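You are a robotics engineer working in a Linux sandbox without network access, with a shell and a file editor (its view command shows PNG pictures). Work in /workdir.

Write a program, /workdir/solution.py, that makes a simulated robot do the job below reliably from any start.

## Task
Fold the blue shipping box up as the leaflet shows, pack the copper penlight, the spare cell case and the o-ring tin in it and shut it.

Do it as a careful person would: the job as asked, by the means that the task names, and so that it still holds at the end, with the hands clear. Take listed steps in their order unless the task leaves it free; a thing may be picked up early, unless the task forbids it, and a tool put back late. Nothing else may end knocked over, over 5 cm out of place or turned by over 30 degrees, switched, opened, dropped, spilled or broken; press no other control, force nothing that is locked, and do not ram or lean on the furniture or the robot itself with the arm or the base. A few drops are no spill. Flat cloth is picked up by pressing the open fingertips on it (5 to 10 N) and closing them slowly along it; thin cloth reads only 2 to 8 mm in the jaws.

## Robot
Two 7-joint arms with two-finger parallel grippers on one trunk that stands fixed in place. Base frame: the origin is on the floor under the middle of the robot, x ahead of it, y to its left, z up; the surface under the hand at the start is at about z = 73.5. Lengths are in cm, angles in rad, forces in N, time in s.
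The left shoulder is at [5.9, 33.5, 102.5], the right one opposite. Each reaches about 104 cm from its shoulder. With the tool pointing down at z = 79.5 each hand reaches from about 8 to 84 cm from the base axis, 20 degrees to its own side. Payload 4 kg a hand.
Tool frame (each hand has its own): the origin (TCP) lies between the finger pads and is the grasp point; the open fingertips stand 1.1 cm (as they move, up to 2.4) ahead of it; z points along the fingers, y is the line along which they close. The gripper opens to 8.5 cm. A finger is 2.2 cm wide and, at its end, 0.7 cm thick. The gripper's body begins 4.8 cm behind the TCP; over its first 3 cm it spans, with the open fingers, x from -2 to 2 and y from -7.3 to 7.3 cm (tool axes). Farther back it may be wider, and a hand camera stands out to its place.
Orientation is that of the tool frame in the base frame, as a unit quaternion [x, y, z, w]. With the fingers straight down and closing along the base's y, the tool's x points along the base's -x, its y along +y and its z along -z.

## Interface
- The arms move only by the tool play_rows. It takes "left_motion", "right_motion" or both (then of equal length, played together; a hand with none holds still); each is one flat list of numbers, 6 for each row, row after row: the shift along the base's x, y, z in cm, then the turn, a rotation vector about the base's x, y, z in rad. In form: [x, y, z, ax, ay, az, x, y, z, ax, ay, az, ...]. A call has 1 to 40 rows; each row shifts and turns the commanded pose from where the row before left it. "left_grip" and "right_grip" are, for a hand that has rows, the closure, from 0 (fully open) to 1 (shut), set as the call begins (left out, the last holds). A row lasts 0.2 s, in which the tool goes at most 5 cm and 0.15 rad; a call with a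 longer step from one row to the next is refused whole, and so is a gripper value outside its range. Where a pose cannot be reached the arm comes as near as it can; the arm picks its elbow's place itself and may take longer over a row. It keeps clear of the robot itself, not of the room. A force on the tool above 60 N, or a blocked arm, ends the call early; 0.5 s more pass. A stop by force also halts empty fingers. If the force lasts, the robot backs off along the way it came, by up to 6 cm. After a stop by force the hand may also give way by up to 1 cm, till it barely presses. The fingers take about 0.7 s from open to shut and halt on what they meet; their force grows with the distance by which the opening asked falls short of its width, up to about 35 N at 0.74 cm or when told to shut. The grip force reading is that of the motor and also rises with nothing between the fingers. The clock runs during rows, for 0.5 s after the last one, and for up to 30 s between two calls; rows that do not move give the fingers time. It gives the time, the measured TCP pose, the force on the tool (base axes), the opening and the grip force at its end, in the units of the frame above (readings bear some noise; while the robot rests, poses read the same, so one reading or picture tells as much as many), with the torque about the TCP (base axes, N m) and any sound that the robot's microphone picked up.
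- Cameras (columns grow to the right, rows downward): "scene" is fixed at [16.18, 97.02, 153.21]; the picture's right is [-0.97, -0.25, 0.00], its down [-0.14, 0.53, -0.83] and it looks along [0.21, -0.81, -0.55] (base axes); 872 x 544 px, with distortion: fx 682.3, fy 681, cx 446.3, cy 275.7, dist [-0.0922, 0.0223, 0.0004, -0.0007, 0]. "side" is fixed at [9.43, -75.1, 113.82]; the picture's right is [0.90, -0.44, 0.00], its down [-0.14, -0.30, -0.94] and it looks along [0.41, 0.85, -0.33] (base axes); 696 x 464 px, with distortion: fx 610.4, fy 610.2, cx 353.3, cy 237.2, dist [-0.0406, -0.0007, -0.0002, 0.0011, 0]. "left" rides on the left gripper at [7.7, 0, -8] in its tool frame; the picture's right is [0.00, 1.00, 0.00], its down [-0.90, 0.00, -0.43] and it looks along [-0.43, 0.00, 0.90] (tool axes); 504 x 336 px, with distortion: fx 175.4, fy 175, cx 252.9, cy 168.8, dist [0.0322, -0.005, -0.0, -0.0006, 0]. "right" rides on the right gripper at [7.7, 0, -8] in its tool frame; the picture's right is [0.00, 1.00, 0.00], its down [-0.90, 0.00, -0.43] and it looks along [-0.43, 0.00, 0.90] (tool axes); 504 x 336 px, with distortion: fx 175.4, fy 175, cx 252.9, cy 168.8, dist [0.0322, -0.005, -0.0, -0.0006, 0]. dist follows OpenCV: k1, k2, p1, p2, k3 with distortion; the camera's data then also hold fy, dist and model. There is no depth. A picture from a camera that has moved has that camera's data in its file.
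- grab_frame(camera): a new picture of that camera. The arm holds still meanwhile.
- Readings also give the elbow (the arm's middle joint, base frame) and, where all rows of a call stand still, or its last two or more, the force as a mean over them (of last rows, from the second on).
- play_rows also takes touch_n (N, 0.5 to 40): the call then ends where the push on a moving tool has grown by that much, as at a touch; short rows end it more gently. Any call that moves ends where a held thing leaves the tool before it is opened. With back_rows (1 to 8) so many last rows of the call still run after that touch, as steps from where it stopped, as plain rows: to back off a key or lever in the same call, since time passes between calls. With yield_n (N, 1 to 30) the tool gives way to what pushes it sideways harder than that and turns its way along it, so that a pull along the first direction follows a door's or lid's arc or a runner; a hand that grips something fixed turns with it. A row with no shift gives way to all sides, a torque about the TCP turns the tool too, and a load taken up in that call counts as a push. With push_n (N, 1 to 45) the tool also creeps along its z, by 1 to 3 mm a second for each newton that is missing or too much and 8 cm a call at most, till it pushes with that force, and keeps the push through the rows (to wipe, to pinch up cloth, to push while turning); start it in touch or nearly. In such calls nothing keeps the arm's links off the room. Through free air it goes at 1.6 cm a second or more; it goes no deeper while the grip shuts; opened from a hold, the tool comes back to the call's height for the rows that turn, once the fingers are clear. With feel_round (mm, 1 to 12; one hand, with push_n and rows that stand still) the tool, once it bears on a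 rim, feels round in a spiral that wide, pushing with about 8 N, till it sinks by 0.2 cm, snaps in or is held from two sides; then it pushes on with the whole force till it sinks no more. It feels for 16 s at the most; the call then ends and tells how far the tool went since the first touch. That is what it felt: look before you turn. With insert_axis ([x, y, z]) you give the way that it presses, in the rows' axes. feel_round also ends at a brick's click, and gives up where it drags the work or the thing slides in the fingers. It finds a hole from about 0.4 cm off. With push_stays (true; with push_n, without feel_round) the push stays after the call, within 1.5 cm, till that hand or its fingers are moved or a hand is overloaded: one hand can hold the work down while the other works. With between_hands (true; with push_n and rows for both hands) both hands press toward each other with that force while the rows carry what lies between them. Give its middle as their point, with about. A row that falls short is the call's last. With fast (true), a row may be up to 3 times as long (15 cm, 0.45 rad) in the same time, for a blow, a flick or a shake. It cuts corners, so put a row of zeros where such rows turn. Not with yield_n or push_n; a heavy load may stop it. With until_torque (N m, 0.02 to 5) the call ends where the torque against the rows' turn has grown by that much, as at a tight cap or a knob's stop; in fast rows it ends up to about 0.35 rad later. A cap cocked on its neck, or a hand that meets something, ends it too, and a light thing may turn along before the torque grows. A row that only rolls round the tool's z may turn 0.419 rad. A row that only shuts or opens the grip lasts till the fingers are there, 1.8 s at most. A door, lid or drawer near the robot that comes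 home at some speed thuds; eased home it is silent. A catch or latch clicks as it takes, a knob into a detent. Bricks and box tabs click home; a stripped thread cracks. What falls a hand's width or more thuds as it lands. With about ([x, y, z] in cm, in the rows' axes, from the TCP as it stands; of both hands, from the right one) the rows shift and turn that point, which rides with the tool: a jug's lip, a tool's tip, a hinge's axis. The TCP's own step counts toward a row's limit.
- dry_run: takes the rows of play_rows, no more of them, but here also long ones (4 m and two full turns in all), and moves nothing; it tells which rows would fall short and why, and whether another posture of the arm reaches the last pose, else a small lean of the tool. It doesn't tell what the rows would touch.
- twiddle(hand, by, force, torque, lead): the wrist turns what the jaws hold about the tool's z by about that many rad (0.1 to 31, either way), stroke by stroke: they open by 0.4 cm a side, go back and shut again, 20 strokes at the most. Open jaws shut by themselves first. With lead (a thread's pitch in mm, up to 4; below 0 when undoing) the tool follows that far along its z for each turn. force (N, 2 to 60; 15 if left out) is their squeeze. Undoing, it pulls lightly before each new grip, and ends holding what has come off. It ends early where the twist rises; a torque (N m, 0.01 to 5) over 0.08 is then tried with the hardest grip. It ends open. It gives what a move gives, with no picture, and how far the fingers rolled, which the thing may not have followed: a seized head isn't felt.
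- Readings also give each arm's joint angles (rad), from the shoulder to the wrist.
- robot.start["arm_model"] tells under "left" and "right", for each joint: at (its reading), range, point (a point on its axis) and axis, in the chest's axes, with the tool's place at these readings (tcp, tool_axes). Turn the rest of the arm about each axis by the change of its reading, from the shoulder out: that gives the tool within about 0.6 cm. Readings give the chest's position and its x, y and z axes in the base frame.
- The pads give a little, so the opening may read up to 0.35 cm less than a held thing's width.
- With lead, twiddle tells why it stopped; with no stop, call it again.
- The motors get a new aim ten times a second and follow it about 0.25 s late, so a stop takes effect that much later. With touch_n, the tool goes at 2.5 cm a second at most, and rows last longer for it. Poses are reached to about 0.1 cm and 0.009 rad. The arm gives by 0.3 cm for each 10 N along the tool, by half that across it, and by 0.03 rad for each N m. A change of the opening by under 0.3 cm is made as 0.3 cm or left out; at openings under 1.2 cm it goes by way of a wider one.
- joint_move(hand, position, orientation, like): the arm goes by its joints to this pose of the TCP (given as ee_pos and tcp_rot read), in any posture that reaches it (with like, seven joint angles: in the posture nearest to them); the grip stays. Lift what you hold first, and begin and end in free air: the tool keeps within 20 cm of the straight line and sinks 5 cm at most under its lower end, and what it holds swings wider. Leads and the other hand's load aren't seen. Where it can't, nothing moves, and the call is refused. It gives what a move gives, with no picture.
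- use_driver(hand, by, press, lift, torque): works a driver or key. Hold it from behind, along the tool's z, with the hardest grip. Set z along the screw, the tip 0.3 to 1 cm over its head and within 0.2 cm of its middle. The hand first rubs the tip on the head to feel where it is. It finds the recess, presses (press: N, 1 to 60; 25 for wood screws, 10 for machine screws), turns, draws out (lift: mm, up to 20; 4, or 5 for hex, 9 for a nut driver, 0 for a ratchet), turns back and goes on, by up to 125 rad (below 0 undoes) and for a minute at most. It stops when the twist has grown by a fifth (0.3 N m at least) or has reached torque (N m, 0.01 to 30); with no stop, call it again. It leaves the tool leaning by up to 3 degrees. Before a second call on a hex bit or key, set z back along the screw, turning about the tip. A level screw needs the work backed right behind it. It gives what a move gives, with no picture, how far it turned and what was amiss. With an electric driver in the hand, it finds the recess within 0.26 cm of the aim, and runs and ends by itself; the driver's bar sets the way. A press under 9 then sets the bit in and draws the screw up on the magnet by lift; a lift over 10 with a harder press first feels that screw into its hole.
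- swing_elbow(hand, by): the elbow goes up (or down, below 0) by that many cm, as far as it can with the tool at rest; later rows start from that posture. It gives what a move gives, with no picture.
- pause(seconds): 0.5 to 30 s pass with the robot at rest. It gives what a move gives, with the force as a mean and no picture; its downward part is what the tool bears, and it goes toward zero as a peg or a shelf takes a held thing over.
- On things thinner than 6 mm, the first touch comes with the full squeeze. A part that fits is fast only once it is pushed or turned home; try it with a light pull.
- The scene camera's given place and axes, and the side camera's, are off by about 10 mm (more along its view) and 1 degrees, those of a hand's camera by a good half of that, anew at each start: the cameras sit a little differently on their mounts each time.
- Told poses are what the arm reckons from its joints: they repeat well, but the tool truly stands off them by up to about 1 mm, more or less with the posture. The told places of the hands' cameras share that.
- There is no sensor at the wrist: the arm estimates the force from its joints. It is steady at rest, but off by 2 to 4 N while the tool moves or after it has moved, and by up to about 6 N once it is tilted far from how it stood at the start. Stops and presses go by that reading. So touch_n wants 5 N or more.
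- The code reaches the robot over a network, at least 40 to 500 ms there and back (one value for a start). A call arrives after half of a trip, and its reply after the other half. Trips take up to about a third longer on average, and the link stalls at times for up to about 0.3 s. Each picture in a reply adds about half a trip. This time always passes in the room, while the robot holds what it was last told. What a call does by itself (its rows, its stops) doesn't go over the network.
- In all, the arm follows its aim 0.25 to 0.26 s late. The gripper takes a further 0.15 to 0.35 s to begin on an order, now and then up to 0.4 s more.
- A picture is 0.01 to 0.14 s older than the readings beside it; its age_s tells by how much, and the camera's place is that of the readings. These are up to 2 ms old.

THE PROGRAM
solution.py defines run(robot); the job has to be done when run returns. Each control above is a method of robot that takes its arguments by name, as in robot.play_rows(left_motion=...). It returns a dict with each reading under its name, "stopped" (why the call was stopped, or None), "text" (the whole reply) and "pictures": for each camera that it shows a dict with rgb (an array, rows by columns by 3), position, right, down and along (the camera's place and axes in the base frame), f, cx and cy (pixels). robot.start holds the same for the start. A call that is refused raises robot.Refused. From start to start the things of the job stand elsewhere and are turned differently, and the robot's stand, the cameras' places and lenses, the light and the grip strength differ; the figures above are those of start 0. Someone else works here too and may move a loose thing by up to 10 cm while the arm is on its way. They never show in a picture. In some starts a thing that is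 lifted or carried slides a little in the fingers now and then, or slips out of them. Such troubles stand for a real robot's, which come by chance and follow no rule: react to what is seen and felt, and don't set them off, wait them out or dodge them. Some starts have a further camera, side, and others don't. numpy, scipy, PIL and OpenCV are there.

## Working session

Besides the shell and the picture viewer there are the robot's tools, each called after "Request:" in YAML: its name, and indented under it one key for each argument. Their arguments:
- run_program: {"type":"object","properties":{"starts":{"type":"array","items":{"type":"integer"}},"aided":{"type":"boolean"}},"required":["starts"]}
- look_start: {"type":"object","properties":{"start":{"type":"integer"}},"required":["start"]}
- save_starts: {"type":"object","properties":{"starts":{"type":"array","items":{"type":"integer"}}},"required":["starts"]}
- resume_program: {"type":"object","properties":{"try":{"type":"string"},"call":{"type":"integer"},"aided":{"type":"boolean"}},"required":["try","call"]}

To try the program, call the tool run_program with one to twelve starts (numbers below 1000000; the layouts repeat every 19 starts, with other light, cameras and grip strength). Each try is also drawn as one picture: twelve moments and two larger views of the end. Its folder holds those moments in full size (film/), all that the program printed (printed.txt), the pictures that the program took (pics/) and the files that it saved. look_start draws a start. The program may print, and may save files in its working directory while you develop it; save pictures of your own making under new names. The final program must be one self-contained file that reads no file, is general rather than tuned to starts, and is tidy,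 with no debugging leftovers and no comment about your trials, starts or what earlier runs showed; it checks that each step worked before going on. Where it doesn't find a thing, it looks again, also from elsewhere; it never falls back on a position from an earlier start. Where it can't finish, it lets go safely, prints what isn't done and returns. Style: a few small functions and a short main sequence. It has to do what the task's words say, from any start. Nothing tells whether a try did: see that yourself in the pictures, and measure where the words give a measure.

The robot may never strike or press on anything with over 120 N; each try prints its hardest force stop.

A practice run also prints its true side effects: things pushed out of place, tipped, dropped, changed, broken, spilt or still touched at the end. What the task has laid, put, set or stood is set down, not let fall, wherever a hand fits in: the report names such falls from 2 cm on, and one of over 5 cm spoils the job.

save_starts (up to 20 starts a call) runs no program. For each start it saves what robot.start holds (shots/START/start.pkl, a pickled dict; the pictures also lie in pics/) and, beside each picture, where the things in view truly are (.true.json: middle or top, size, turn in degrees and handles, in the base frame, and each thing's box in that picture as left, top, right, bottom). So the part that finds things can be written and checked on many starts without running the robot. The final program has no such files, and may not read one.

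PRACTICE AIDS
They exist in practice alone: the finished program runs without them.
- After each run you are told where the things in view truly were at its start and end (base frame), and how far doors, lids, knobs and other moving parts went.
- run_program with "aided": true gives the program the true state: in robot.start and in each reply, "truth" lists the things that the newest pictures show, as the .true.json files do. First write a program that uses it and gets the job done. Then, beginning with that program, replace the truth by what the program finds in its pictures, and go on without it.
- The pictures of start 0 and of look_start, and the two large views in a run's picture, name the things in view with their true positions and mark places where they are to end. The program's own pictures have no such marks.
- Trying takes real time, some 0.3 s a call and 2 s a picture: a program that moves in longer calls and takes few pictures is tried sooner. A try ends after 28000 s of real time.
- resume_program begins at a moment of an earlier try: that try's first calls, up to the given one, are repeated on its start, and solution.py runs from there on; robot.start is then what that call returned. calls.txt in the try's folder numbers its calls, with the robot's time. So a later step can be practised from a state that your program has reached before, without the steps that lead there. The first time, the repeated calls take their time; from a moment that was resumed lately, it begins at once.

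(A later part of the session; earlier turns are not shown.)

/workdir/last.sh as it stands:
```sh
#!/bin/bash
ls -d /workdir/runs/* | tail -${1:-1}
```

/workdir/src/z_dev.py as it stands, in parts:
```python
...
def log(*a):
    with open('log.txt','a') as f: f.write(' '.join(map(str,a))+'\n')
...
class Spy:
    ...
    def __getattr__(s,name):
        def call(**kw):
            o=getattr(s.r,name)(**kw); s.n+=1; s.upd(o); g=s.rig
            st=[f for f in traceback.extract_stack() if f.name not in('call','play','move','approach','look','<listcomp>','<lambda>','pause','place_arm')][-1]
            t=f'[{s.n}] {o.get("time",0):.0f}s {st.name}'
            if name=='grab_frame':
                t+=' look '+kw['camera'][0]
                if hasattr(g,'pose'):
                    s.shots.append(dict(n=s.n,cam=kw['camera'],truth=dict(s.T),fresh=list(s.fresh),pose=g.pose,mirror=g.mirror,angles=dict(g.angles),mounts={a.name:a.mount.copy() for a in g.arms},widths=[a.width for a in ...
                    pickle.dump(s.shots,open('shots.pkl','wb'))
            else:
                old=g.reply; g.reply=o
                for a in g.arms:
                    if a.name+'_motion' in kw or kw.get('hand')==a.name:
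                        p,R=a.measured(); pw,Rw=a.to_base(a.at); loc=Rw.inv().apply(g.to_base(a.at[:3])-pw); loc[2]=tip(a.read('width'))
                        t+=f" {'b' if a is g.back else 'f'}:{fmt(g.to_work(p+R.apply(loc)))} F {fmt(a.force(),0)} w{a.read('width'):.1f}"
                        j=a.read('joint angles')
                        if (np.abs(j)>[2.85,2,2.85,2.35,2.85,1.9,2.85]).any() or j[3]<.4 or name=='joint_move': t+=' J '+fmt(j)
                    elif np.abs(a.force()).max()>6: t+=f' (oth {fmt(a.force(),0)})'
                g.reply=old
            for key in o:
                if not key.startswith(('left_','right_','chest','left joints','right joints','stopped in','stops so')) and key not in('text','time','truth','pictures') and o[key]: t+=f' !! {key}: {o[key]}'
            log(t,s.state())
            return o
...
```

```bash
cd /workdir; cat > sm.sh <<'EOF'
#!/bin/bash
# summary of the last N runs
for d in $(/workdir/last.sh ${1:-1}); do echo "#### $d"; awk '/^== step/{step=$0;next} /PRINT|END|Error|Traceback|!! |line [0-9]/{if($0~/heard: click, click \|/)next; if(step){print step;step=""} print}' $d/log.txt | sed 's/ w0.0//g; s/; the commanded pose is now the measured one//; s/(the readings are from after the stop)//' | cut -c1-${2:-250}; grep -o '^\[[0-9]*\] [1-9][0-9]*s' $d/log.txt | tail -1; done
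EOF
chmod +x sm.sh; ./sm.sh 2
```

```text
#### /workdir/runs/048_start27
== step 1 call 10 fold a side up
[42] 73s crease f:0.56,-9.06,4.26 F 1,-2,-0 (oth -2,3,9) !! stopped: stopped in row 5 (left hand): the arm was blocked (forearm on the other arm) !! hardest press of base, trunk or arm so far: 47 N | box -0.1,0.2 0 fS=90
PRINT fold a side up: stopped in row 5 (left hand): the arm was blocked (forearm on the other arm)
[43] 76s stand_back f:4.11,-14.94,19.93 F 2,-2,0 b:5.72,14.72,20.03 F -2,-0,1 !! hardest press of base, trunk or arm so far: 47 N | box -0.0,2.2 -2 fS=47
[46] 82s pick_up b:-9.87,15.94,9.00 F 0,-1,1 w7.1 J 0.60,0.28,-0.07,2.38,0.03,0.49,-0.18 !! hardest press of base, trunk or arm so far: 47 N | box -0.1,-0.1 0
[48] 84s pick_up b:-10.13,16.30,0.61 F -0,0,0 w7.1 J 0.66,0.56,-0.01,2.50,0.08,0.08,-0.22 !! hardest press of base, trunk or arm so far: 47 N | 
[49] 86s pick_up b:-10.09,16.28,0.61 F -1,1,0 w4.8 J 0.66,0.55,-0.01,2.50,0.08,0.09,-0.22 !! hardest press of base, trunk or arm so far: 47 N | 
[50] 87s pick_up b:-10.09,16.25,2.10 F -0,-1,-0 w4.8 J 0.65,0.49,-0.02,2.49,0.07,0.16,-0.22 !! hardest press of base, trunk or arm so far: 47 N | 
[51] 88s carry b:-10.01,19.92,3.65 F -1,0,1 w4.8 J 0.46,0.41,-0.09,2.53,0.19,0.20,-0.01 !! hardest press of base, trunk or arm so far: 47 N | 
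[52] 92s set_down b:-10.03,19.88,1.66 F -1,1,1 w4.8 J -0.02,0.65,-0.77,2.53,1.33,0.45,-1.22 !! hardest press of base, trunk or arm so far: 47 N | 
[53] 93s set_down b:-10.00,19.88,0.60 F -2,1,5 w4.8 J -0.18,0.89,-1.09,2.53,1.48,0.76,-1.41 !! hardest press of base, trunk or arm so far: 47 N | 
[54] 95s let_go b:-9.99,19.84,0.41 F 0,-0,1 w5.8 J -0.20,0.95,-1.14,2.53,1.50,0.84,-1.44 !! hardest press of base, trunk or arm so far: 47 N | 
[55] 96s let_go b:-10.02,19.83,11.99 F -1,-1,-1 w5.8 J -0.53,0.71,-1.61,2.39,0.89,1.01,-0.95 !! hardest press of base, trunk or arm so far: 47 N | 
[57] 101s begin f:-0.04,-14.90,11.88 F 1,-2,1 b:0.00,3.01,11.97 F -2,-1,-0 !! hardest press of base, trunk or arm so far: 47 N | 
[59] 103s begin f:-0.04,-14.90,0.43 F 2,-1,2 b:-0.03,3.01,1.44 F -2,-2,-1 !! hardest press of base, trunk or arm so far: 47 N | 
[60] 105s begin b:0.04,3.01,0.18 F -3,4,38 !! hardest press of base, trunk or arm so far: 47 N | 
[61] 107s lift_edge f:-0.06,-13.10,-0.04 F 1,-5,3 (oth -3,4,38) !! hardest press of base, trunk or arm so far: 47 N | 
[62] 109s lift_edge f:-0.08,-11.15,3.62 F 0,-3,-2 (oth -3,4,38) !! hardest press of base, trunk or arm so far: 47 N | fS=68
[63] 117s crease f:-0.06,-6.49,2.76 F -0,-5,3 (oth -3,4,38) !! hardest press of base, trunk or arm so far: 47 N | fS=138 fEf=-6 fEb=-6
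[64] 119s crease f:-0.11,-12.94,4.97 F 1,-1,-1 (oth -3,4,38) !! hardest press of base, trunk or arm so far: 47 N | fS=80 fEf=-1 fEb=-1
[65] 122s stand_back f:4.56,-15.03,20.00 F 2,-2,-0 b:5.02,15.00,20.10 F 1,0,-0 !! hardest press of base, trunk or arm so far: 47 N | 
== step 2 call 67 fold a side up
[68] 125s make_room b:8.30,18.02,22.09 F -1,0,-0 !! hardest press of base, trunk or arm so far: 47 N | 
[69] 128s slide_card f:-0.05,-9.31,7.05 F 1,-2,1 w4.5 !! hardest press of base, trunk or arm so far: 47 N | 
[71] 130s slide_card f:-0.09,-9.34,2.17 F 0,-1,1 w4.5 !! hardest press of base, trunk or arm so far: 47 N | 
[72] 132s slide_card f:0.02,-9.30,2.26 F -0,-1,2 w0.3 !! hardest press of base, trunk or arm so far: 47 N | fS=90
[73] 137s slide_card f:0.10,-9.25,2.34 F -2,-3,-0 w0.3 !! hardest press of base, trunk or arm so far: 47 N | 
[74] 139s let_go f:0.11,-9.26,2.38 F -1,-3,1 w4.5 !! hardest press of base, trunk or arm so far: 47 N | fS=80
[75] 140s let_go f:0.05,-9.31,12.01 F -1,-1,0 w4.5 !! hardest press of base, trunk or arm so far: 47 N | 
[76] 143s stand_back f:-10.16,0.00,20.05 F 1,-2,-2 w4.5 b:19.84,-0.05,20.09 F 0,1,1 !! hardest press of base, trunk or arm so far: 47 N | 
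[79] 151s begin f:0.04,-2.98,12.00 F -2,-0,1 b:-0.01,14.86,12.01 F -2,1,-1 !! hardest press of base, trunk or arm so far: 47 N | box -0.1,0.1 -0
[81] 153s begin f:0.06,-2.96,1.49 F -3,-3,1 b:-0.07,14.87,0.63 F -0,1,0 !! hardest press of base, trunk or arm so far: 47 N | 
[82] 155s begin f:0.04,-3.00,0.20 F -2,-6,32 !! hardest press of base, trunk or arm so far: 47 N | 
[83] 156s lift_edge (oth -2,-6,31) b:0.04,14.01,-0.02 F 3,15,2 !! hardest press of base, trunk or arm so far: 47 N | 
[84] 159s lift_edge (oth -2,-7,31) b:0.01,11.49,3.62 F -0,6,3 !! hardest press of base, trunk or arm so far: 47 N | nS=62
[85] 167s crease (oth -2,-6,31) b:0.03,6.49,2.77 F 1,4,4 !! hardest press of base, trunk or arm so far: 47 N | nS=137 nEf=-5 nEb=-5
[86] 169s crease (oth -2,-6,31) b:0.03,13.04,4.87 F 0,1,-0 !! hardest press of base, trunk or arm so far: 47 N | nS=80 nEf=-1 nEb=-1
[87] 172s stand_back f:-10.12,-0.04,20.04 F -1,-2,0 b:19.87,0.05,19.97 F 0,-1,-1 !! hardest press of base, trunk or arm so far: 47 N | 
== step 3 call 89 fold an ear in
[90] 180s begin f:-10.69,12.26,12.07 F -1,-5,-2 J -0.41,0.56,-1.53,2.42,0.95,0.89,1.35 b:9.09,0.06,11.98 F -1,3,-1 !! hardest press of base, trunk or arm so far: 47 N | 
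[92] 182s begin f:-10.59,12.17,4.49 F -0,-1,2 J -0.16,1.02,-1.49,2.53,1.40,1.18,0.82 b:9.11,0.00,4.15 F -1,2,0 !! left hand out of reach, approached as far as the arm can: row 3 (row 3: joint 4 at its end (1 is at the shoulder); short by 0.9 cm and 0
PRINT fold an ear in: left hand out of reach, approached as far as the arm can
[93] 185s stand_back f:-10.17,-0.02,20.02 F -2,0,0 b:19.74,0.07,20.00 F -0,1,0 !! hardest press of base, trunk or arm so far: 47 N | 
[96] 188s begin f:-10.79,12.33,12.03 F -0,-3,-1 J -0.33,0.91,-1.79,2.42,1.09,1.28,1.04 b:8.93,-0.10,12.03 F -1,3,1 !! hardest press of base, trunk or arm so far: 47 N | 
[98] 190s begin f:-10.62,12.19,4.52 F -1,-1,1 J -0.17,1.02,-1.50,2.53,1.40,1.18,0.82 b:8.98,-0.03,4.09 F -1,1,-1 !! left hand out of reach, approached as far as the arm can: row 3 (row 3: joint 4 at its end (1 is at the shoulder); short by 0.9 cm and
PRINT fold an ear in: left hand out of reach, approached as far as the arm can
[99] 193s stand_back f:-10.19,0.06,20.08 F -1,-1,-1 b:19.80,0.02,20.12 F 0,1,1 !! hardest press of base, trunk or arm so far: 47 N | 
END no more tries
[99] 193s
#### /workdir/runs/048_start41
== step 3 call 76 fold an ear in
[79] 162s begin b:9.09,0.01,9.37 F -1,0,-2 f:-10.60,12.19,10.00 F 1,-0,1 J -0.71,0.57,-1.52,2.52,1.04,0.79,1.52 !! right hand out of reach, approached as far as the arm can: row 1 (row 1: joint 4 at its end (1 is at the shoulder); short by 0.8 cm and
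PRINT fold an ear in: right hand out of reach, approached as far as the arm can
[85] 169s begin b:9.04,-0.03,9.40 F -1,0,-1 f:-10.66,12.26,10.25 F 1,-1,0 J -0.72,0.54,-1.52,2.53,1.03,0.76,1.53 !! right hand out of reach, approached as far as the arm can: row 1 (row 1: joint 4 at its end (1 is at the shoulder); short by 1.0 cm an
PRINT fold an ear in: right hand out of reach, approached as far as the arm can
END no more tries
[86] 172s
```

```bash
cd /workdir && sed -i "s/'stopped in','stops so'))/'stopped in','stops so')) and (not key.startswith('hardest') or o[key]!=s.shown.get(key) and not s.shown.update({key:o[key]}))/" src/z_dev.py; head -48 runs/048_start27/log.txt | cut -c1-200; ls runs/048_start27/film
```

```text
[1] 1s survey b:17.00,6.02,29.01 F 1,-1,-0 w8.5 J -0.15,0.32,-0.88,1.63,0.26,1.31,2.37 | box 4.2,10.0 -93
[2] 3s survey f:-16.96,5.98,29.04 F -0,1,0 w8.5 J -0.36,0.26,-0.92,1.70,0.21,1.28,2.55 | 
[3] 0s survey look l | 
[4] 0s survey look r | 
[5] 7s survey b:16.99,0.02,18.99 F -0,-0,1 w8.5 f:-17.04,0.06,18.94 F 0,1,-0 w8.5 | 
[6] 0s survey look l | 
[7] 0s survey look r | 
[8] 12s survey b:14.01,-8.01,29.08 F 1,-1,-3 w8.5 f:-14.05,-7.95,28.92 F -0,3,1 w8.5 | 
[9] 0s survey look l | 
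[10] 0s survey look r | 
   fit 36.13,1.04,357.27 -0.19,0.18,-0.31,0.28,0.29,0.38,-0.03,-0.13,-0.55,-0.39,0.77,0.58 met 1.00
   find copper penlight 52.08,26.65,63.43 true [51.9, 26.6, 74.5] 62.0 0
   find spare cell case 53.61,-16.60,139.40 true [53.7, -16.6, 74.4] 141.0 0
   find o-ring tin 25.75,-17.38,45.00 true [25.7, -17.3, 74.4] -23.0 0
== step 1 call 10 fold a side up
[11] 19s pick_up f:14.64,-26.37,9.07 F 3,-1,-0 w4.2 | box -0.1,-0.2 0
[12] 0s observe look l | 
   find copper penlight 52.06,26.65,61.39 true [51.9, 26.6, 74.5] 62.0 0
[13] 21s pick_up f:14.71,-26.30,0.64 F 1,-1,-1 w4.2 | 
[14] 24s pick_up f:14.75,-26.33,0.63 F 1,-2,1 w2.3 | 
[15] 25s pick_up f:14.77,-26.37,2.02 F 2,-1,-3 w2.3 | 
[16] 27s carry f:18.64,-27.58,3.45 F 1,-2,-1 w2.3 | 
[17] 29s set_down f:18.70,-27.59,1.56 F 1,-2,-0 w2.3 | 
[18] 30s set_down f:18.60,-27.66,0.63 F 1,-1,3 w2.3 | 
[19] 32s let_go f:18.54,-27.67,0.40 F 2,-1,1 w3.2 | 
[20] 33s let_go f:18.49,-27.61,12.05 F 0,-2,-3 w3.2 | 
[21] 0s put_aside look l | 
   find copper penlight 56.19,27.67,122.47 true [56.1, 27.7, 74.5] 122.0 0
[22] 37s pick_up b:18.24,16.90,8.92 F -1,-1,0 w6.2 | 
[23] 0s observe look r | 
   find spare cell case 53.75,-16.62,141.34 true [53.7, -16.6, 74.4] 141.0 0
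[24] 39s pick_up b:18.50,16.83,0.60 F 0,1,1 w6.2 | 
[25] 41s pick_up b:18.50,16.76,0.72 F -1,0,3 w4.0 | 
[26] 42s pick_up b:18.44,16.75,2.15 F -0,1,-0 w4.0 | 
[27] 46s carry b:22.67,20.42,3.67 F -1,0,0 w4.0 | 
[28] 47s set_down b:22.73,20.51,1.66 F -1,-1,1 w4.0 | 
[29] 48s set_down b:22.65,20.41,0.74 F -0,1,5 w4.0 | 
[30] 50s let_go b:22.59,20.42,0.45 F -1,1,1 w4.9 | 
[31] 52s let_go b:22.62,20.43,12.04 F -1,0,1 w4.9 | 
[32] 0s put_aside look r | 
   find spare cell case None true [57.7, -20.5, 74.4] 247.0 0
[33] 55s stand_back f:4.09,-15.03,20.05 F 2,-1,-2 w3.2 b:5.53,14.92,20.02 F -1,1,0 w4.9 | 
[34] 58s overlook f:2.32,-11.06,27.98 F 2,-0,-1 w6.5 | 
[35] 0s overlook look l | 
   find spare cell case 56.50,-20.38,90.00 true [57.7, -20.5, 74.4] 247.0 0
[36] 62s begin f:0.03,-15.00,12.02 F 2,-1,0 w0.0 b:-0.07,2.94,12.00 F -2,-1,-0 w0.0 | 
[37] 0s observe look l | 
   find copper penlight 56.49,27.28,122.91 true [56.1, 27.7, 74.5] 122.0 0
00_0s.png
01_12s.png
02_30s.png
03_46s.png
04_63s.png
05_76s.png
06_93s.png
07_107s.png
08_132s.png
09_151s.png
10_179s.png
11_194s.png
```

View /workdir/runs/048_start27/film.png

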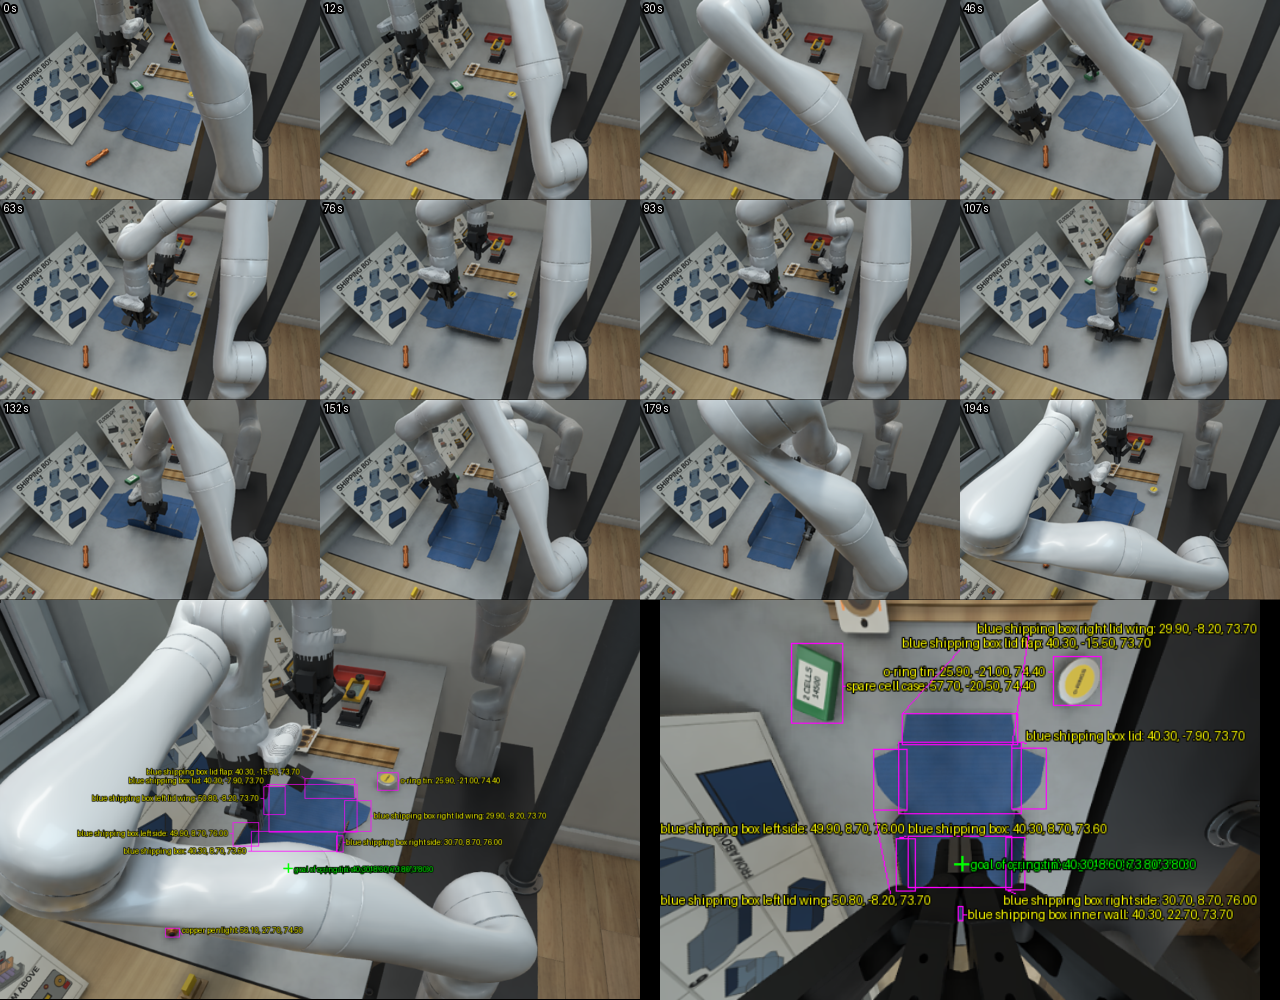

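```bash
cd /workdir && ls && wc -l src/*
```

```text
crop.py
dev.py
e1.py
e2.py
extra.py
final.py
geo.py
last.sh
lg.sh
m.py
mk.sh
mont.py
pics
res.py
rig.py
runs
s1.py
shots
showtruth.py
sm.sh
solution.py
src
start0
t1.py
t2.py
t3.py
t4.py
t5.py
t6.py
t7.py
t8.py
t_ortho.py
vis.py
xlib.py
  106 src/a_card.py
  107 src/b_view.py
  198 src/c_rig.py
   97 src/d_find.py
  548 src/e_steps.py
  108 src/z_dev.py
 1164 total
```

```bash
cd /workdir && cat src/a_card.py src/b_view.py src/c_rig.py
```

```text
"""Fold a flat mailer box, pack three things in it and shut it.

Lengths are in cm and angles in degrees. The work frame lies on the table under the
middle of the box's floor: x points to the lid, y to the robot's side of the box, z up.
"""
import re
from collections import namedtuple
from contextlib import suppress
from functools import partial

import cv2
import numpy as np
from scipy import ndimage
from scipy.optimize import fmin, least_squares
from scipy.spatial.transform import Rotation

TABLE = 73.5
CARD = 0.3
FINGER = 1.1
GRIP_HEIGHT = 0.6
CARRY_HEIGHT = 6.8
SHIFT = 5
NEAR, FAR = 1, -1


class Failed(Exception):
    """A step did not work."""


def cos(angle):
    return np.cos(np.radians(angle))


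def sin(angle):
    return np.sin(np.radians(angle))


def wrap(angle, span=360):
    return (angle + span / 2) % span - span / 2


def unit(vector):
    return vector / np.linalg.norm(vector)


def turn(vector):
    return Rotation.from_rotvec(vector, degrees=True).as_matrix()


def axes(heading, mirror=1):
    return turn([0, 0, heading]) * [1, mirror, 1]


# ---------------------------------------------------------------- the card

def panel(parent, hinge, outward, corners):
    """A panel's parent, its hinge and points round its rim on the flat blank."""
    ring = np.array(corners + corners[:1], float)
    rim = np.vstack([np.linspace(a, b, int(np.linalg.norm(b - a) / 0.5) + 1, endpoint=False)
                     for a, b in zip(ring, ring[1:])])
    points = np.vstack([np.c_[rim, np.full(len(rim), z)] for z in (0, CARD)])
    return parent, np.array([*hinge, CARD / 2]), np.array([outward[1], -outward[0], 0]), points


def make_panels():
    def both(*half):
        return [*half, *[(x, -y) for x, y in reversed(half)]]

    panels = {
        'floor': panel(None, (0, 0), (1, 0), both((-6.15, 9.15), (6.15, 9.15))),
        'front': panel('floor', (-6.15, 0), (-1, 0), both((-6.15, 9.2), (-10.95, 9.2))),
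        'top': panel('front', (-10.95, 0), (-1, 0), both((-10.95, 8.85), (-11.61, 8.85))),
        'inner': panel('top', (-11.61, 0), (-1, 0), both((-11.61, 8.85), (-16.33, 8.65))),
        'back': panel('floor', (6.15, 0), (1, 0), both((6.15, 9.2), (10.95, 9.2))),
        'lid': panel('back', (10.95, 0), (1, 0), both((10.95, 8.7), (22.27, 8.7))),
        'flap': panel('lid', (22.27, 0), (1, 0), both((22.27, 8.2), (26.27, 7.1)))}
    for s in (NEAR, FAR):
        def half(*corners):
            return [(x, s * y) for x, y in corners]

        panels['side', s] = panel('floor', (0, s * 9.15), (0, s), half((-5.83, 9.15), (-5.83, 14), (5.83, 14), (5.83, 9.15)))
        panels['tab', s] = panel('inner', (-16.33, 0), (-1, 0), half((-16.3, 3.3), (-16.6, 3.3), (-16.6, 6.8), (-16.3, 6.8)))
        panels['wing', s] = panel('lid', (0, s * 8.68), (0, s), half(
            (11.6, 8.68), (12.2, 10.1), (13.3, 11.3), (14.6, 12.15), (16.1, 12.7), (19.9, 12.7), (21.5, 8.68)))
        for e, end in ((-1, 11.7), (1, 11.25)):
            panels['ear', s, e] = panel(('side', s), (e * 5.83, 0), (e, 0), half(
                (e * 5.83, 9.4), (e * 5.83, 13.8), (e * (end - 2), 13.8), (e * end, 12.8), (e * end, 9.4)))
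    return panels


PANELS = make_panels()


def standing(panels):
    return [points for points in panels if points[:, 2].max() > TABLE + 1]


def card_points(pose, angles, mirror=1):
    """The rim points of each panel in the base frame; pose is x, y and heading."""
    frames, out = {None: (axes(pose[2], mirror), np.array([*pose[:2], TABLE]))}, []
    for name, (parent, hinge, axis, points) in PANELS.items():
        R, t = frames[parent]
        folded = R @ turn(axis * angles.get(name, 0))
        frames[name] = folded, t + (R - folded) @ hinge
        out.append(points @ folded.T + frames[name][1])
    return out


# ---------------------------------------------------------------- pictures

FINE = 3


class View:
    """A picture with its camera; mount is that camera's shared correction (shift, turn)."""

    def __init__(self, picture, mount, hands=()):
        self.data, self.mount = picture, mount
        self.axes = np.array([picture[key] for key in ('right', 'down', 'along')])
        rgb = picture['rgb'].astype(np.float32)
        grey = rgb[(np.ptp(rgb, axis=2) < 0.22 * rgb.max(2)) & (rgb.min(2) > 60) & (rgb.max(2) < 250)]
        cast = np.median(grey / grey[:, 1:2], axis=0) if len(grey) > 500 else 1
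        self.rgb = rgb / cast
        self.blue, self.known, self.distance = self.segment()
        self.known &= self.draw((finger, 1) for finger in hands) == 0

    def segment(self):
        """Where the card is, where no finger hides it, and the signed distance to its edge."""
        r, g, b = cv2.split(cv2.GaussianBlur(self.rgb, (0, 0), 0.8))
        core = cv2.erode(((b > 1.45 * r + 3) & (g > 1.15 * r)).astype(np.float32), np.ones((3, 3)))
        weight = cv2.GaussianBlur(core, (0, 0), 2)
        level = cv2.GaussianBlur(core * (b - r), (0, 0), 2) / (weight + 1e-6)
        share = np.where(weight > 0.01, (b - r) / (level + 1e-6), 0)
        fine = cv2.resize(np.maximum(share, core * 0.6), None, fx=FINE, fy=FINE) > 0.5
        inside, outside = (cv2.distanceTransform(m.astype(np.uint8), cv2.DIST_L2, 5) for m in (fine, ~fine))
        distance = cv2.GaussianBlur(np.where(fine, 0.5 - inside, outside - 0.5), (0, 0), 1.5) / FINE
        dark = (g < 0.8 * np.median(g[core > 0] if core.any() else g)) & (np.maximum(g, b) < 1.35 * r + 3) & (r < 1.7 * b + 3)
        dark = cv2.dilate(cv2.erode(dark.astype(np.uint8), np.ones((4, 4))), np.ones((11, 11)))
        return fine[1::FINE, 1::FINE], dark == 0, distance

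    def project(self, points):
        q = ((points - self.data['position']) @ self.axes.T - self.mount[:3]) @ turn(self.mount[3:])
        x, y = np.moveaxis(q[..., :2] / np.maximum(q[..., 2:], 0.2), -1, 0)
        k1, k2, p1, p2, k3 = self.data.get('dist', np.zeros(5))
        r = np.minimum(x * x + y * y, 3.2)
        gain = 1 + r * (k1 + r * (k2 + r * k3)) + np.clip(2 * (p1 * y + p2 * x), -0.01, 0.01)
        return np.stack([self.data['f'] * (x * gain + p2 * r) + self.data['cx'],
                         self.data.get('fy', self.data['f']) * (y * gain + p1 * r) + self.data['cy']], -1)

    def draw(self, layers, scale=1):
        """A mask painted with convex bodies, each with its value."""
        mask = np.zeros(np.multiply(self.blue.shape, scale), np.uint8)
        for points, value in layers:
            pixels = ((self.project(points) + 0.5) * scale - 0.5) * 8
            cv2.fillConvexPoly(mask, cv2.convexHull(pixels.round().astype(np.int32)), value, shift=3)
        return mask

    def depth(self, points):
        return np.square(points - self.data['position']).sum(1).mean()

    def facing(self, points):
        """Which of a panel's points belong to the face that is turned to the camera."""
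        under, top = map(self.depth, np.split(points, 2))
        return np.repeat([under < top, under >= top], len(points) // 2)

    def faces(self, panels, scale=1):
        """Where the card should look blue: on its faces, but not on its cut edges."""
        panels = sorted(panels, key=self.depth, reverse=True)
        layers = [(points[self.facing(points)], 1) for points in panels]
        for points in standing(panels):
            layers += [(points, 0), (points[self.facing(points)], 1)]
        return self.draw(layers, scale)

    def outline(self, panels):
        """Which of the panels' points lie in sight on the outline of the blue."""
        pixels = self.project(np.vstack(panels))
        solid = cv2.morphologyEx(self.faces(panels, FINE), cv2.MORPH_OPEN, disc(5))
        solid = cv2.morphologyEx(solid, cv2.MORPH_CLOSE, disc(8))
        rim = sample(cv2.morphologyEx(solid, cv2.MORPH_GRADIENT, disc(2)), pixels, FINE) > 0.5
        return rim & np.concatenate(list(map(self.facing, panels))) & (sample(self.known[3:-3, 3:-3], pixels - 3) > 0.9)

    def misses(self, points):
        return sample(self.distance, self.project(points), FINE, 'nearest')

    def match(self, panels):
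        """How many more blue pixels than other pixels the panels' faces cover."""
        covered = self.blue[(self.faces(panels, FINE)[1::FINE, 1::FINE] > 0) & self.known]
        return 2 * np.count_nonzero(covered) - covered.size


def disc(radius):
    return cv2.getStructuringElement(cv2.MORPH_ELLIPSE, (2 * radius + 1,) * 2)


def sample(image, pixels, scale=1, mode='constant'):
    where = np.moveaxis((pixels[..., ::-1] + 0.5) * scale - 0.5, -1, 0)
    return ndimage.map_coordinates(image, where, float, order=1, mode=mode)


def fit_outline(views, shape, start, spread):
    """Fit shape(values) to the card's edge in the views; gives the values and the share of edge met."""
    values = start = np.array(start, float)
    for reach in (8, 3, 1, 0.7):
        chosen = [view.outline(shape(values)) for view in views]

        def misses(trial):
            points = np.vstack(shape(trial))
            return np.concatenate([view.misses(points[c]) for view, c in zip(views, chosen)])

        values = least_squares(lambda v: np.r_[reach * np.arctan(misses(v) / reach), (v - start) / spread], values,
                               x_scale=spread, ftol=1e-4, max_nfev=15).x
    met = np.abs(misses(values)) < 1.5
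    return values, met.sum() / max(met.size, 40)


# ---------------------------------------------------------------- the arms

def tip(width):
    """How far the fingertips stand ahead of the TCP."""
    return np.sqrt(5.75 ** 2 - (width / 2 - 0.57) ** 2) - 3.3


def P(x, y, z, camera, lean=(0, 0), edge=(0, 0)):
    """A fingertip pose: its place, the hand camera's bearing, the hand's lean along x and y,
    and which point of the fingertips, from their middle, is at that place."""
    return np.array([x, y, z, camera, *lean, *edge], float)


def at_height(pose, z):
    return np.r_[pose[:2], z, pose[3:]]


class Arm:
    def __init__(self, rig, name):
        self.rig, self.name = rig, name
        self.side = 1 if name == 'left' else -1
        self.shoulder = np.array([5.9, 33.5 * self.side])
        self.width, self.order, self.mount = self.read('width'), {}, np.zeros(6)
        self.aim, self.at = self.measured(), None

    def read(self, key):
        return np.array(self.rig.reply[f'{self.name}_{key}'])

    def measured(self):
        return self.read('ee_pos'), Rotation.from_quat(self.read('tcp_rot'))

    def force(self):
        return self.read('wrist_force') @ self.rig.axes

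    def reaches(self, spots):
        """Whether the upright hand can work at places given in the base frame."""
        return np.abs(np.linalg.norm(np.asarray(spots)[..., :2] - self.shoulder, axis=-1) - 45.5) < 22.5

    def middle(self):
        """The camera's bearing with the wrist in the middle of its range."""
        return wrap(self.rig.mirror * (-35 * self.side - self.rig.pose[2]) + 90) - 90

    def to_base(self, pose):
        frame = self.rig.axes @ turn([-pose[5], pose[4], 0])
        x, z = frame @ [cos(pose[3]), sin(pose[3]), 0], -frame[:, 2]
        place = self.rig.to_base(pose[:3]) + frame @ [-pose[6], -pose[7], tip(self.width)]
        return place, Rotation.from_matrix(np.c_[x, np.cross(z, x), z])

    def to_work(self, place, rotation):
        up = rotation.apply([0, 0, -1]) @ self.rig.axes
        lean = up[:2] / (np.hypot(*up[:2]) + 1e-9) * np.degrees(np.arccos(min(up[2], 1)))
        x, y, _ = turn([lean[1], -lean[0], 0]) @ (rotation.apply([1, 0, 0]) @ self.rig.axes)
        point = self.rig.to_work(place + rotation.apply([0, 0, tip(self.width)]))
        return self.in_range(P(*point, np.degrees(np.arctan2(y, x)), lean))

    def in_range(self, pose):
        return np.r_[pose[:3], self.middle() + wrap(pose[3] - self.middle()), pose[4:]]

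    def plan(self, path, step=3.4):
        """TCP poses, one to a row, along a path of fingertip poses."""
        poses = []
        for goal in map(self.in_range, path):
            for count in range(int(np.linalg.norm((goal - self.at)[:3]) / step) + 2, 300):
                leg = [self.to_base(pose) for pose in np.linspace(self.at, goal, count)]
                shifts, turns = np.linalg.norm(np.reshape(differences(leg), (-1, 2, 3)), axis=2).T
                if shifts.max() < 3.4 and turns.max() < (0.13 if shifts.max() > 1e-6 else 0.4):
                    break
            poses += leg if turns.max() > 0.13 else leg[1:]
            self.at = goal
        return poses

    def set_fingers(self, width, grip=None):
        """With the next move the fingers go to a width, or squeeze a thing of that width with grip 1."""
        self.width, self.order = width, {f'{self.name}_grip': grip or float(np.clip(1 - width / 8.5, 0, 1))}

    def move(self, *path, width=None, grip=None, step=3.4, wait=0):
        if width is not None:
            self.set_fingers(width, grip)
        self.rig.move({self: path or [self.at]}, step, wait)

    def approach(self, *path, **how):
        """Move through free air and note the arm's sag, which the next move takes out."""
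        self.move(*path, wait=1, **how)
        self.aim = self.measured()

    def raised(self, height):
        return at_height(self.at, max(height, self.at[2]))

    def route(self, goal, height):
        """A path that rises, rolls the wrist where it stands and ends at a height over the goal."""
        up = self.raised(height)
        roll = [P(*up[:3], up[3]), P(*up[:3], goal[3])] if abs(self.in_range(goal)[3] - up[3]) > 40 else [up]
        return [*roll, at_height(goal, height)]

    def fingers(self):
        """Blocks round the two fingers."""
        (place, rotation), half = self.measured(), self.read('width') / 2
        return [place + rotation.apply([(x, side * (half + y), tip(2 * half) + z) for x in (-1.6, 1.6)
                                        for y in (-0.5, 1.6) for z in (0.4, -4)]) for side in (1, -1)]


def differences(poses):
    return [np.r_[q - p, (b * a.inv()).as_rotvec()] for (p, a), (q, b) in zip(poses, poses[1:])]


class Rig:
    """The robot, the work frame and what is known of the card."""

    def __init__(self, robot):
        self.robot, self.reply, self.heard = robot, robot.start, ''
        self.arms = [Arm(self, 'left'), Arm(self, 'right')]
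        self.angles, self.places, self.free = {}, {}, None

    def set_frame(self, pose, mirror=None):
        self.pose, self.mirror = np.array(pose, float), mirror or self.mirror
        self.axes = axes(pose[2], self.mirror)
        self.back, self.front = self.arms[::self.mirror]
        for arm in self.arms:
            arm.at = arm.to_work(*arm.aim)

    def to_base(self, point):
        return point @ self.axes.T + [*self.pose[:2], TABLE]

    def to_work(self, point):
        return (point - np.array([*self.pose[:2], TABLE])) @ self.axes

    def above(self, spot, height, camera):
        """An upright pose over a place given in the base frame."""
        return P(*self.to_work(np.r_[spot[:2], 0])[:2], height, camera)

    def ahead(self):
        """The bearing that points away from the robot."""
        return -self.mirror * self.pose[2]

    def locked(self):
        return 'click' in self.heard

    def offset(self):
        """The x of the card's middle, which shifts when the front wall is rolled in."""
        return 4.85 + SHIFT * self.locked()

    def middle(self):
        return self.to_base(np.array([self.offset(), 0, 0]))[:2]

    def other(self, arm):
        return self.arms[arm is self.arms[0]]

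    def note(self, reply):
        self.reply = reply
        self.heard += str(reply.get('heard') or '')

    def play(self, plans):
        """Send the arms through their TCP poses; raises Failed where an arm is held up."""
        row, count = 0, max(map(len, plans.values()))
        plans = {arm: plans.get(arm, [arm.aim]) for arm in self.arms}
        while row < count:
            motions = {}
            for arm, poses in plans.items():
                poses = [arm.aim] + (poses + poses[-1:] * count)[row:min(row + 40, count)]
                if poses[-1] is not arm.aim:
                    motions |= {f'{arm.name}_motion': np.ravel(differences(poses)).tolist(), **arm.order}
                    arm.order = {}
                arm.aim = poses[-1]
            self.note(self.robot.play_rows(**motions))
            stopped = self.reply['stopped'] or next((key for key in self.reply if 'out of reach' in key), '')
            row += 40
            if stopped:
                for arm in self.arms:
                    arm.aim = arm.measured()
                if 'left the tool' not in stopped:
                    self.set_frame(self.pose)
                    raise Failed(stopped)
                done = re.search(r'row (\d+)', stopped)
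                row = min(row - 41 + int(done[1]) if done else row, count - 1)

    def move(self, paths, step=3.4, wait=0):
        plans = {arm: arm.plan(path, step) for arm, path in paths.items()}
        self.play({arm: poses + poses[-1:] * wait for arm, poses in plans.items()})

    def card(self, pose=None, changes=()):
        return card_points(self.pose if pose is None else pose, {**self.angles, **dict(changes)}, self.mirror)

    def place_arm(self, arm, pose):
        """Go to a pose by the joints, into a posture with the elbow out and the wrist free."""
        arm.at = arm.in_range(pose)
        place, rotation = arm.to_base(arm.at)
        roll = np.radians(arm.middle() - arm.at[3]) * arm.side * self.mirror
        self.note(self.robot.joint_move(hand=arm.name, position=place.tolist(), orientation=rotation.as_quat().tolist(),
                                        like=[-0.2, 0.5, -0.8, 1.45, 0.35, 1.35, float(roll)]))
        for each in self.arms:
            each.aim = each.measured()
        self.set_frame(self.pose)

    def look(self, *arms):
        return [View(self.robot.grab_frame(camera=arm.name)['pictures'][arm.name], arm.mount, arm.fingers())
                for arm in arms or self.arms]
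```

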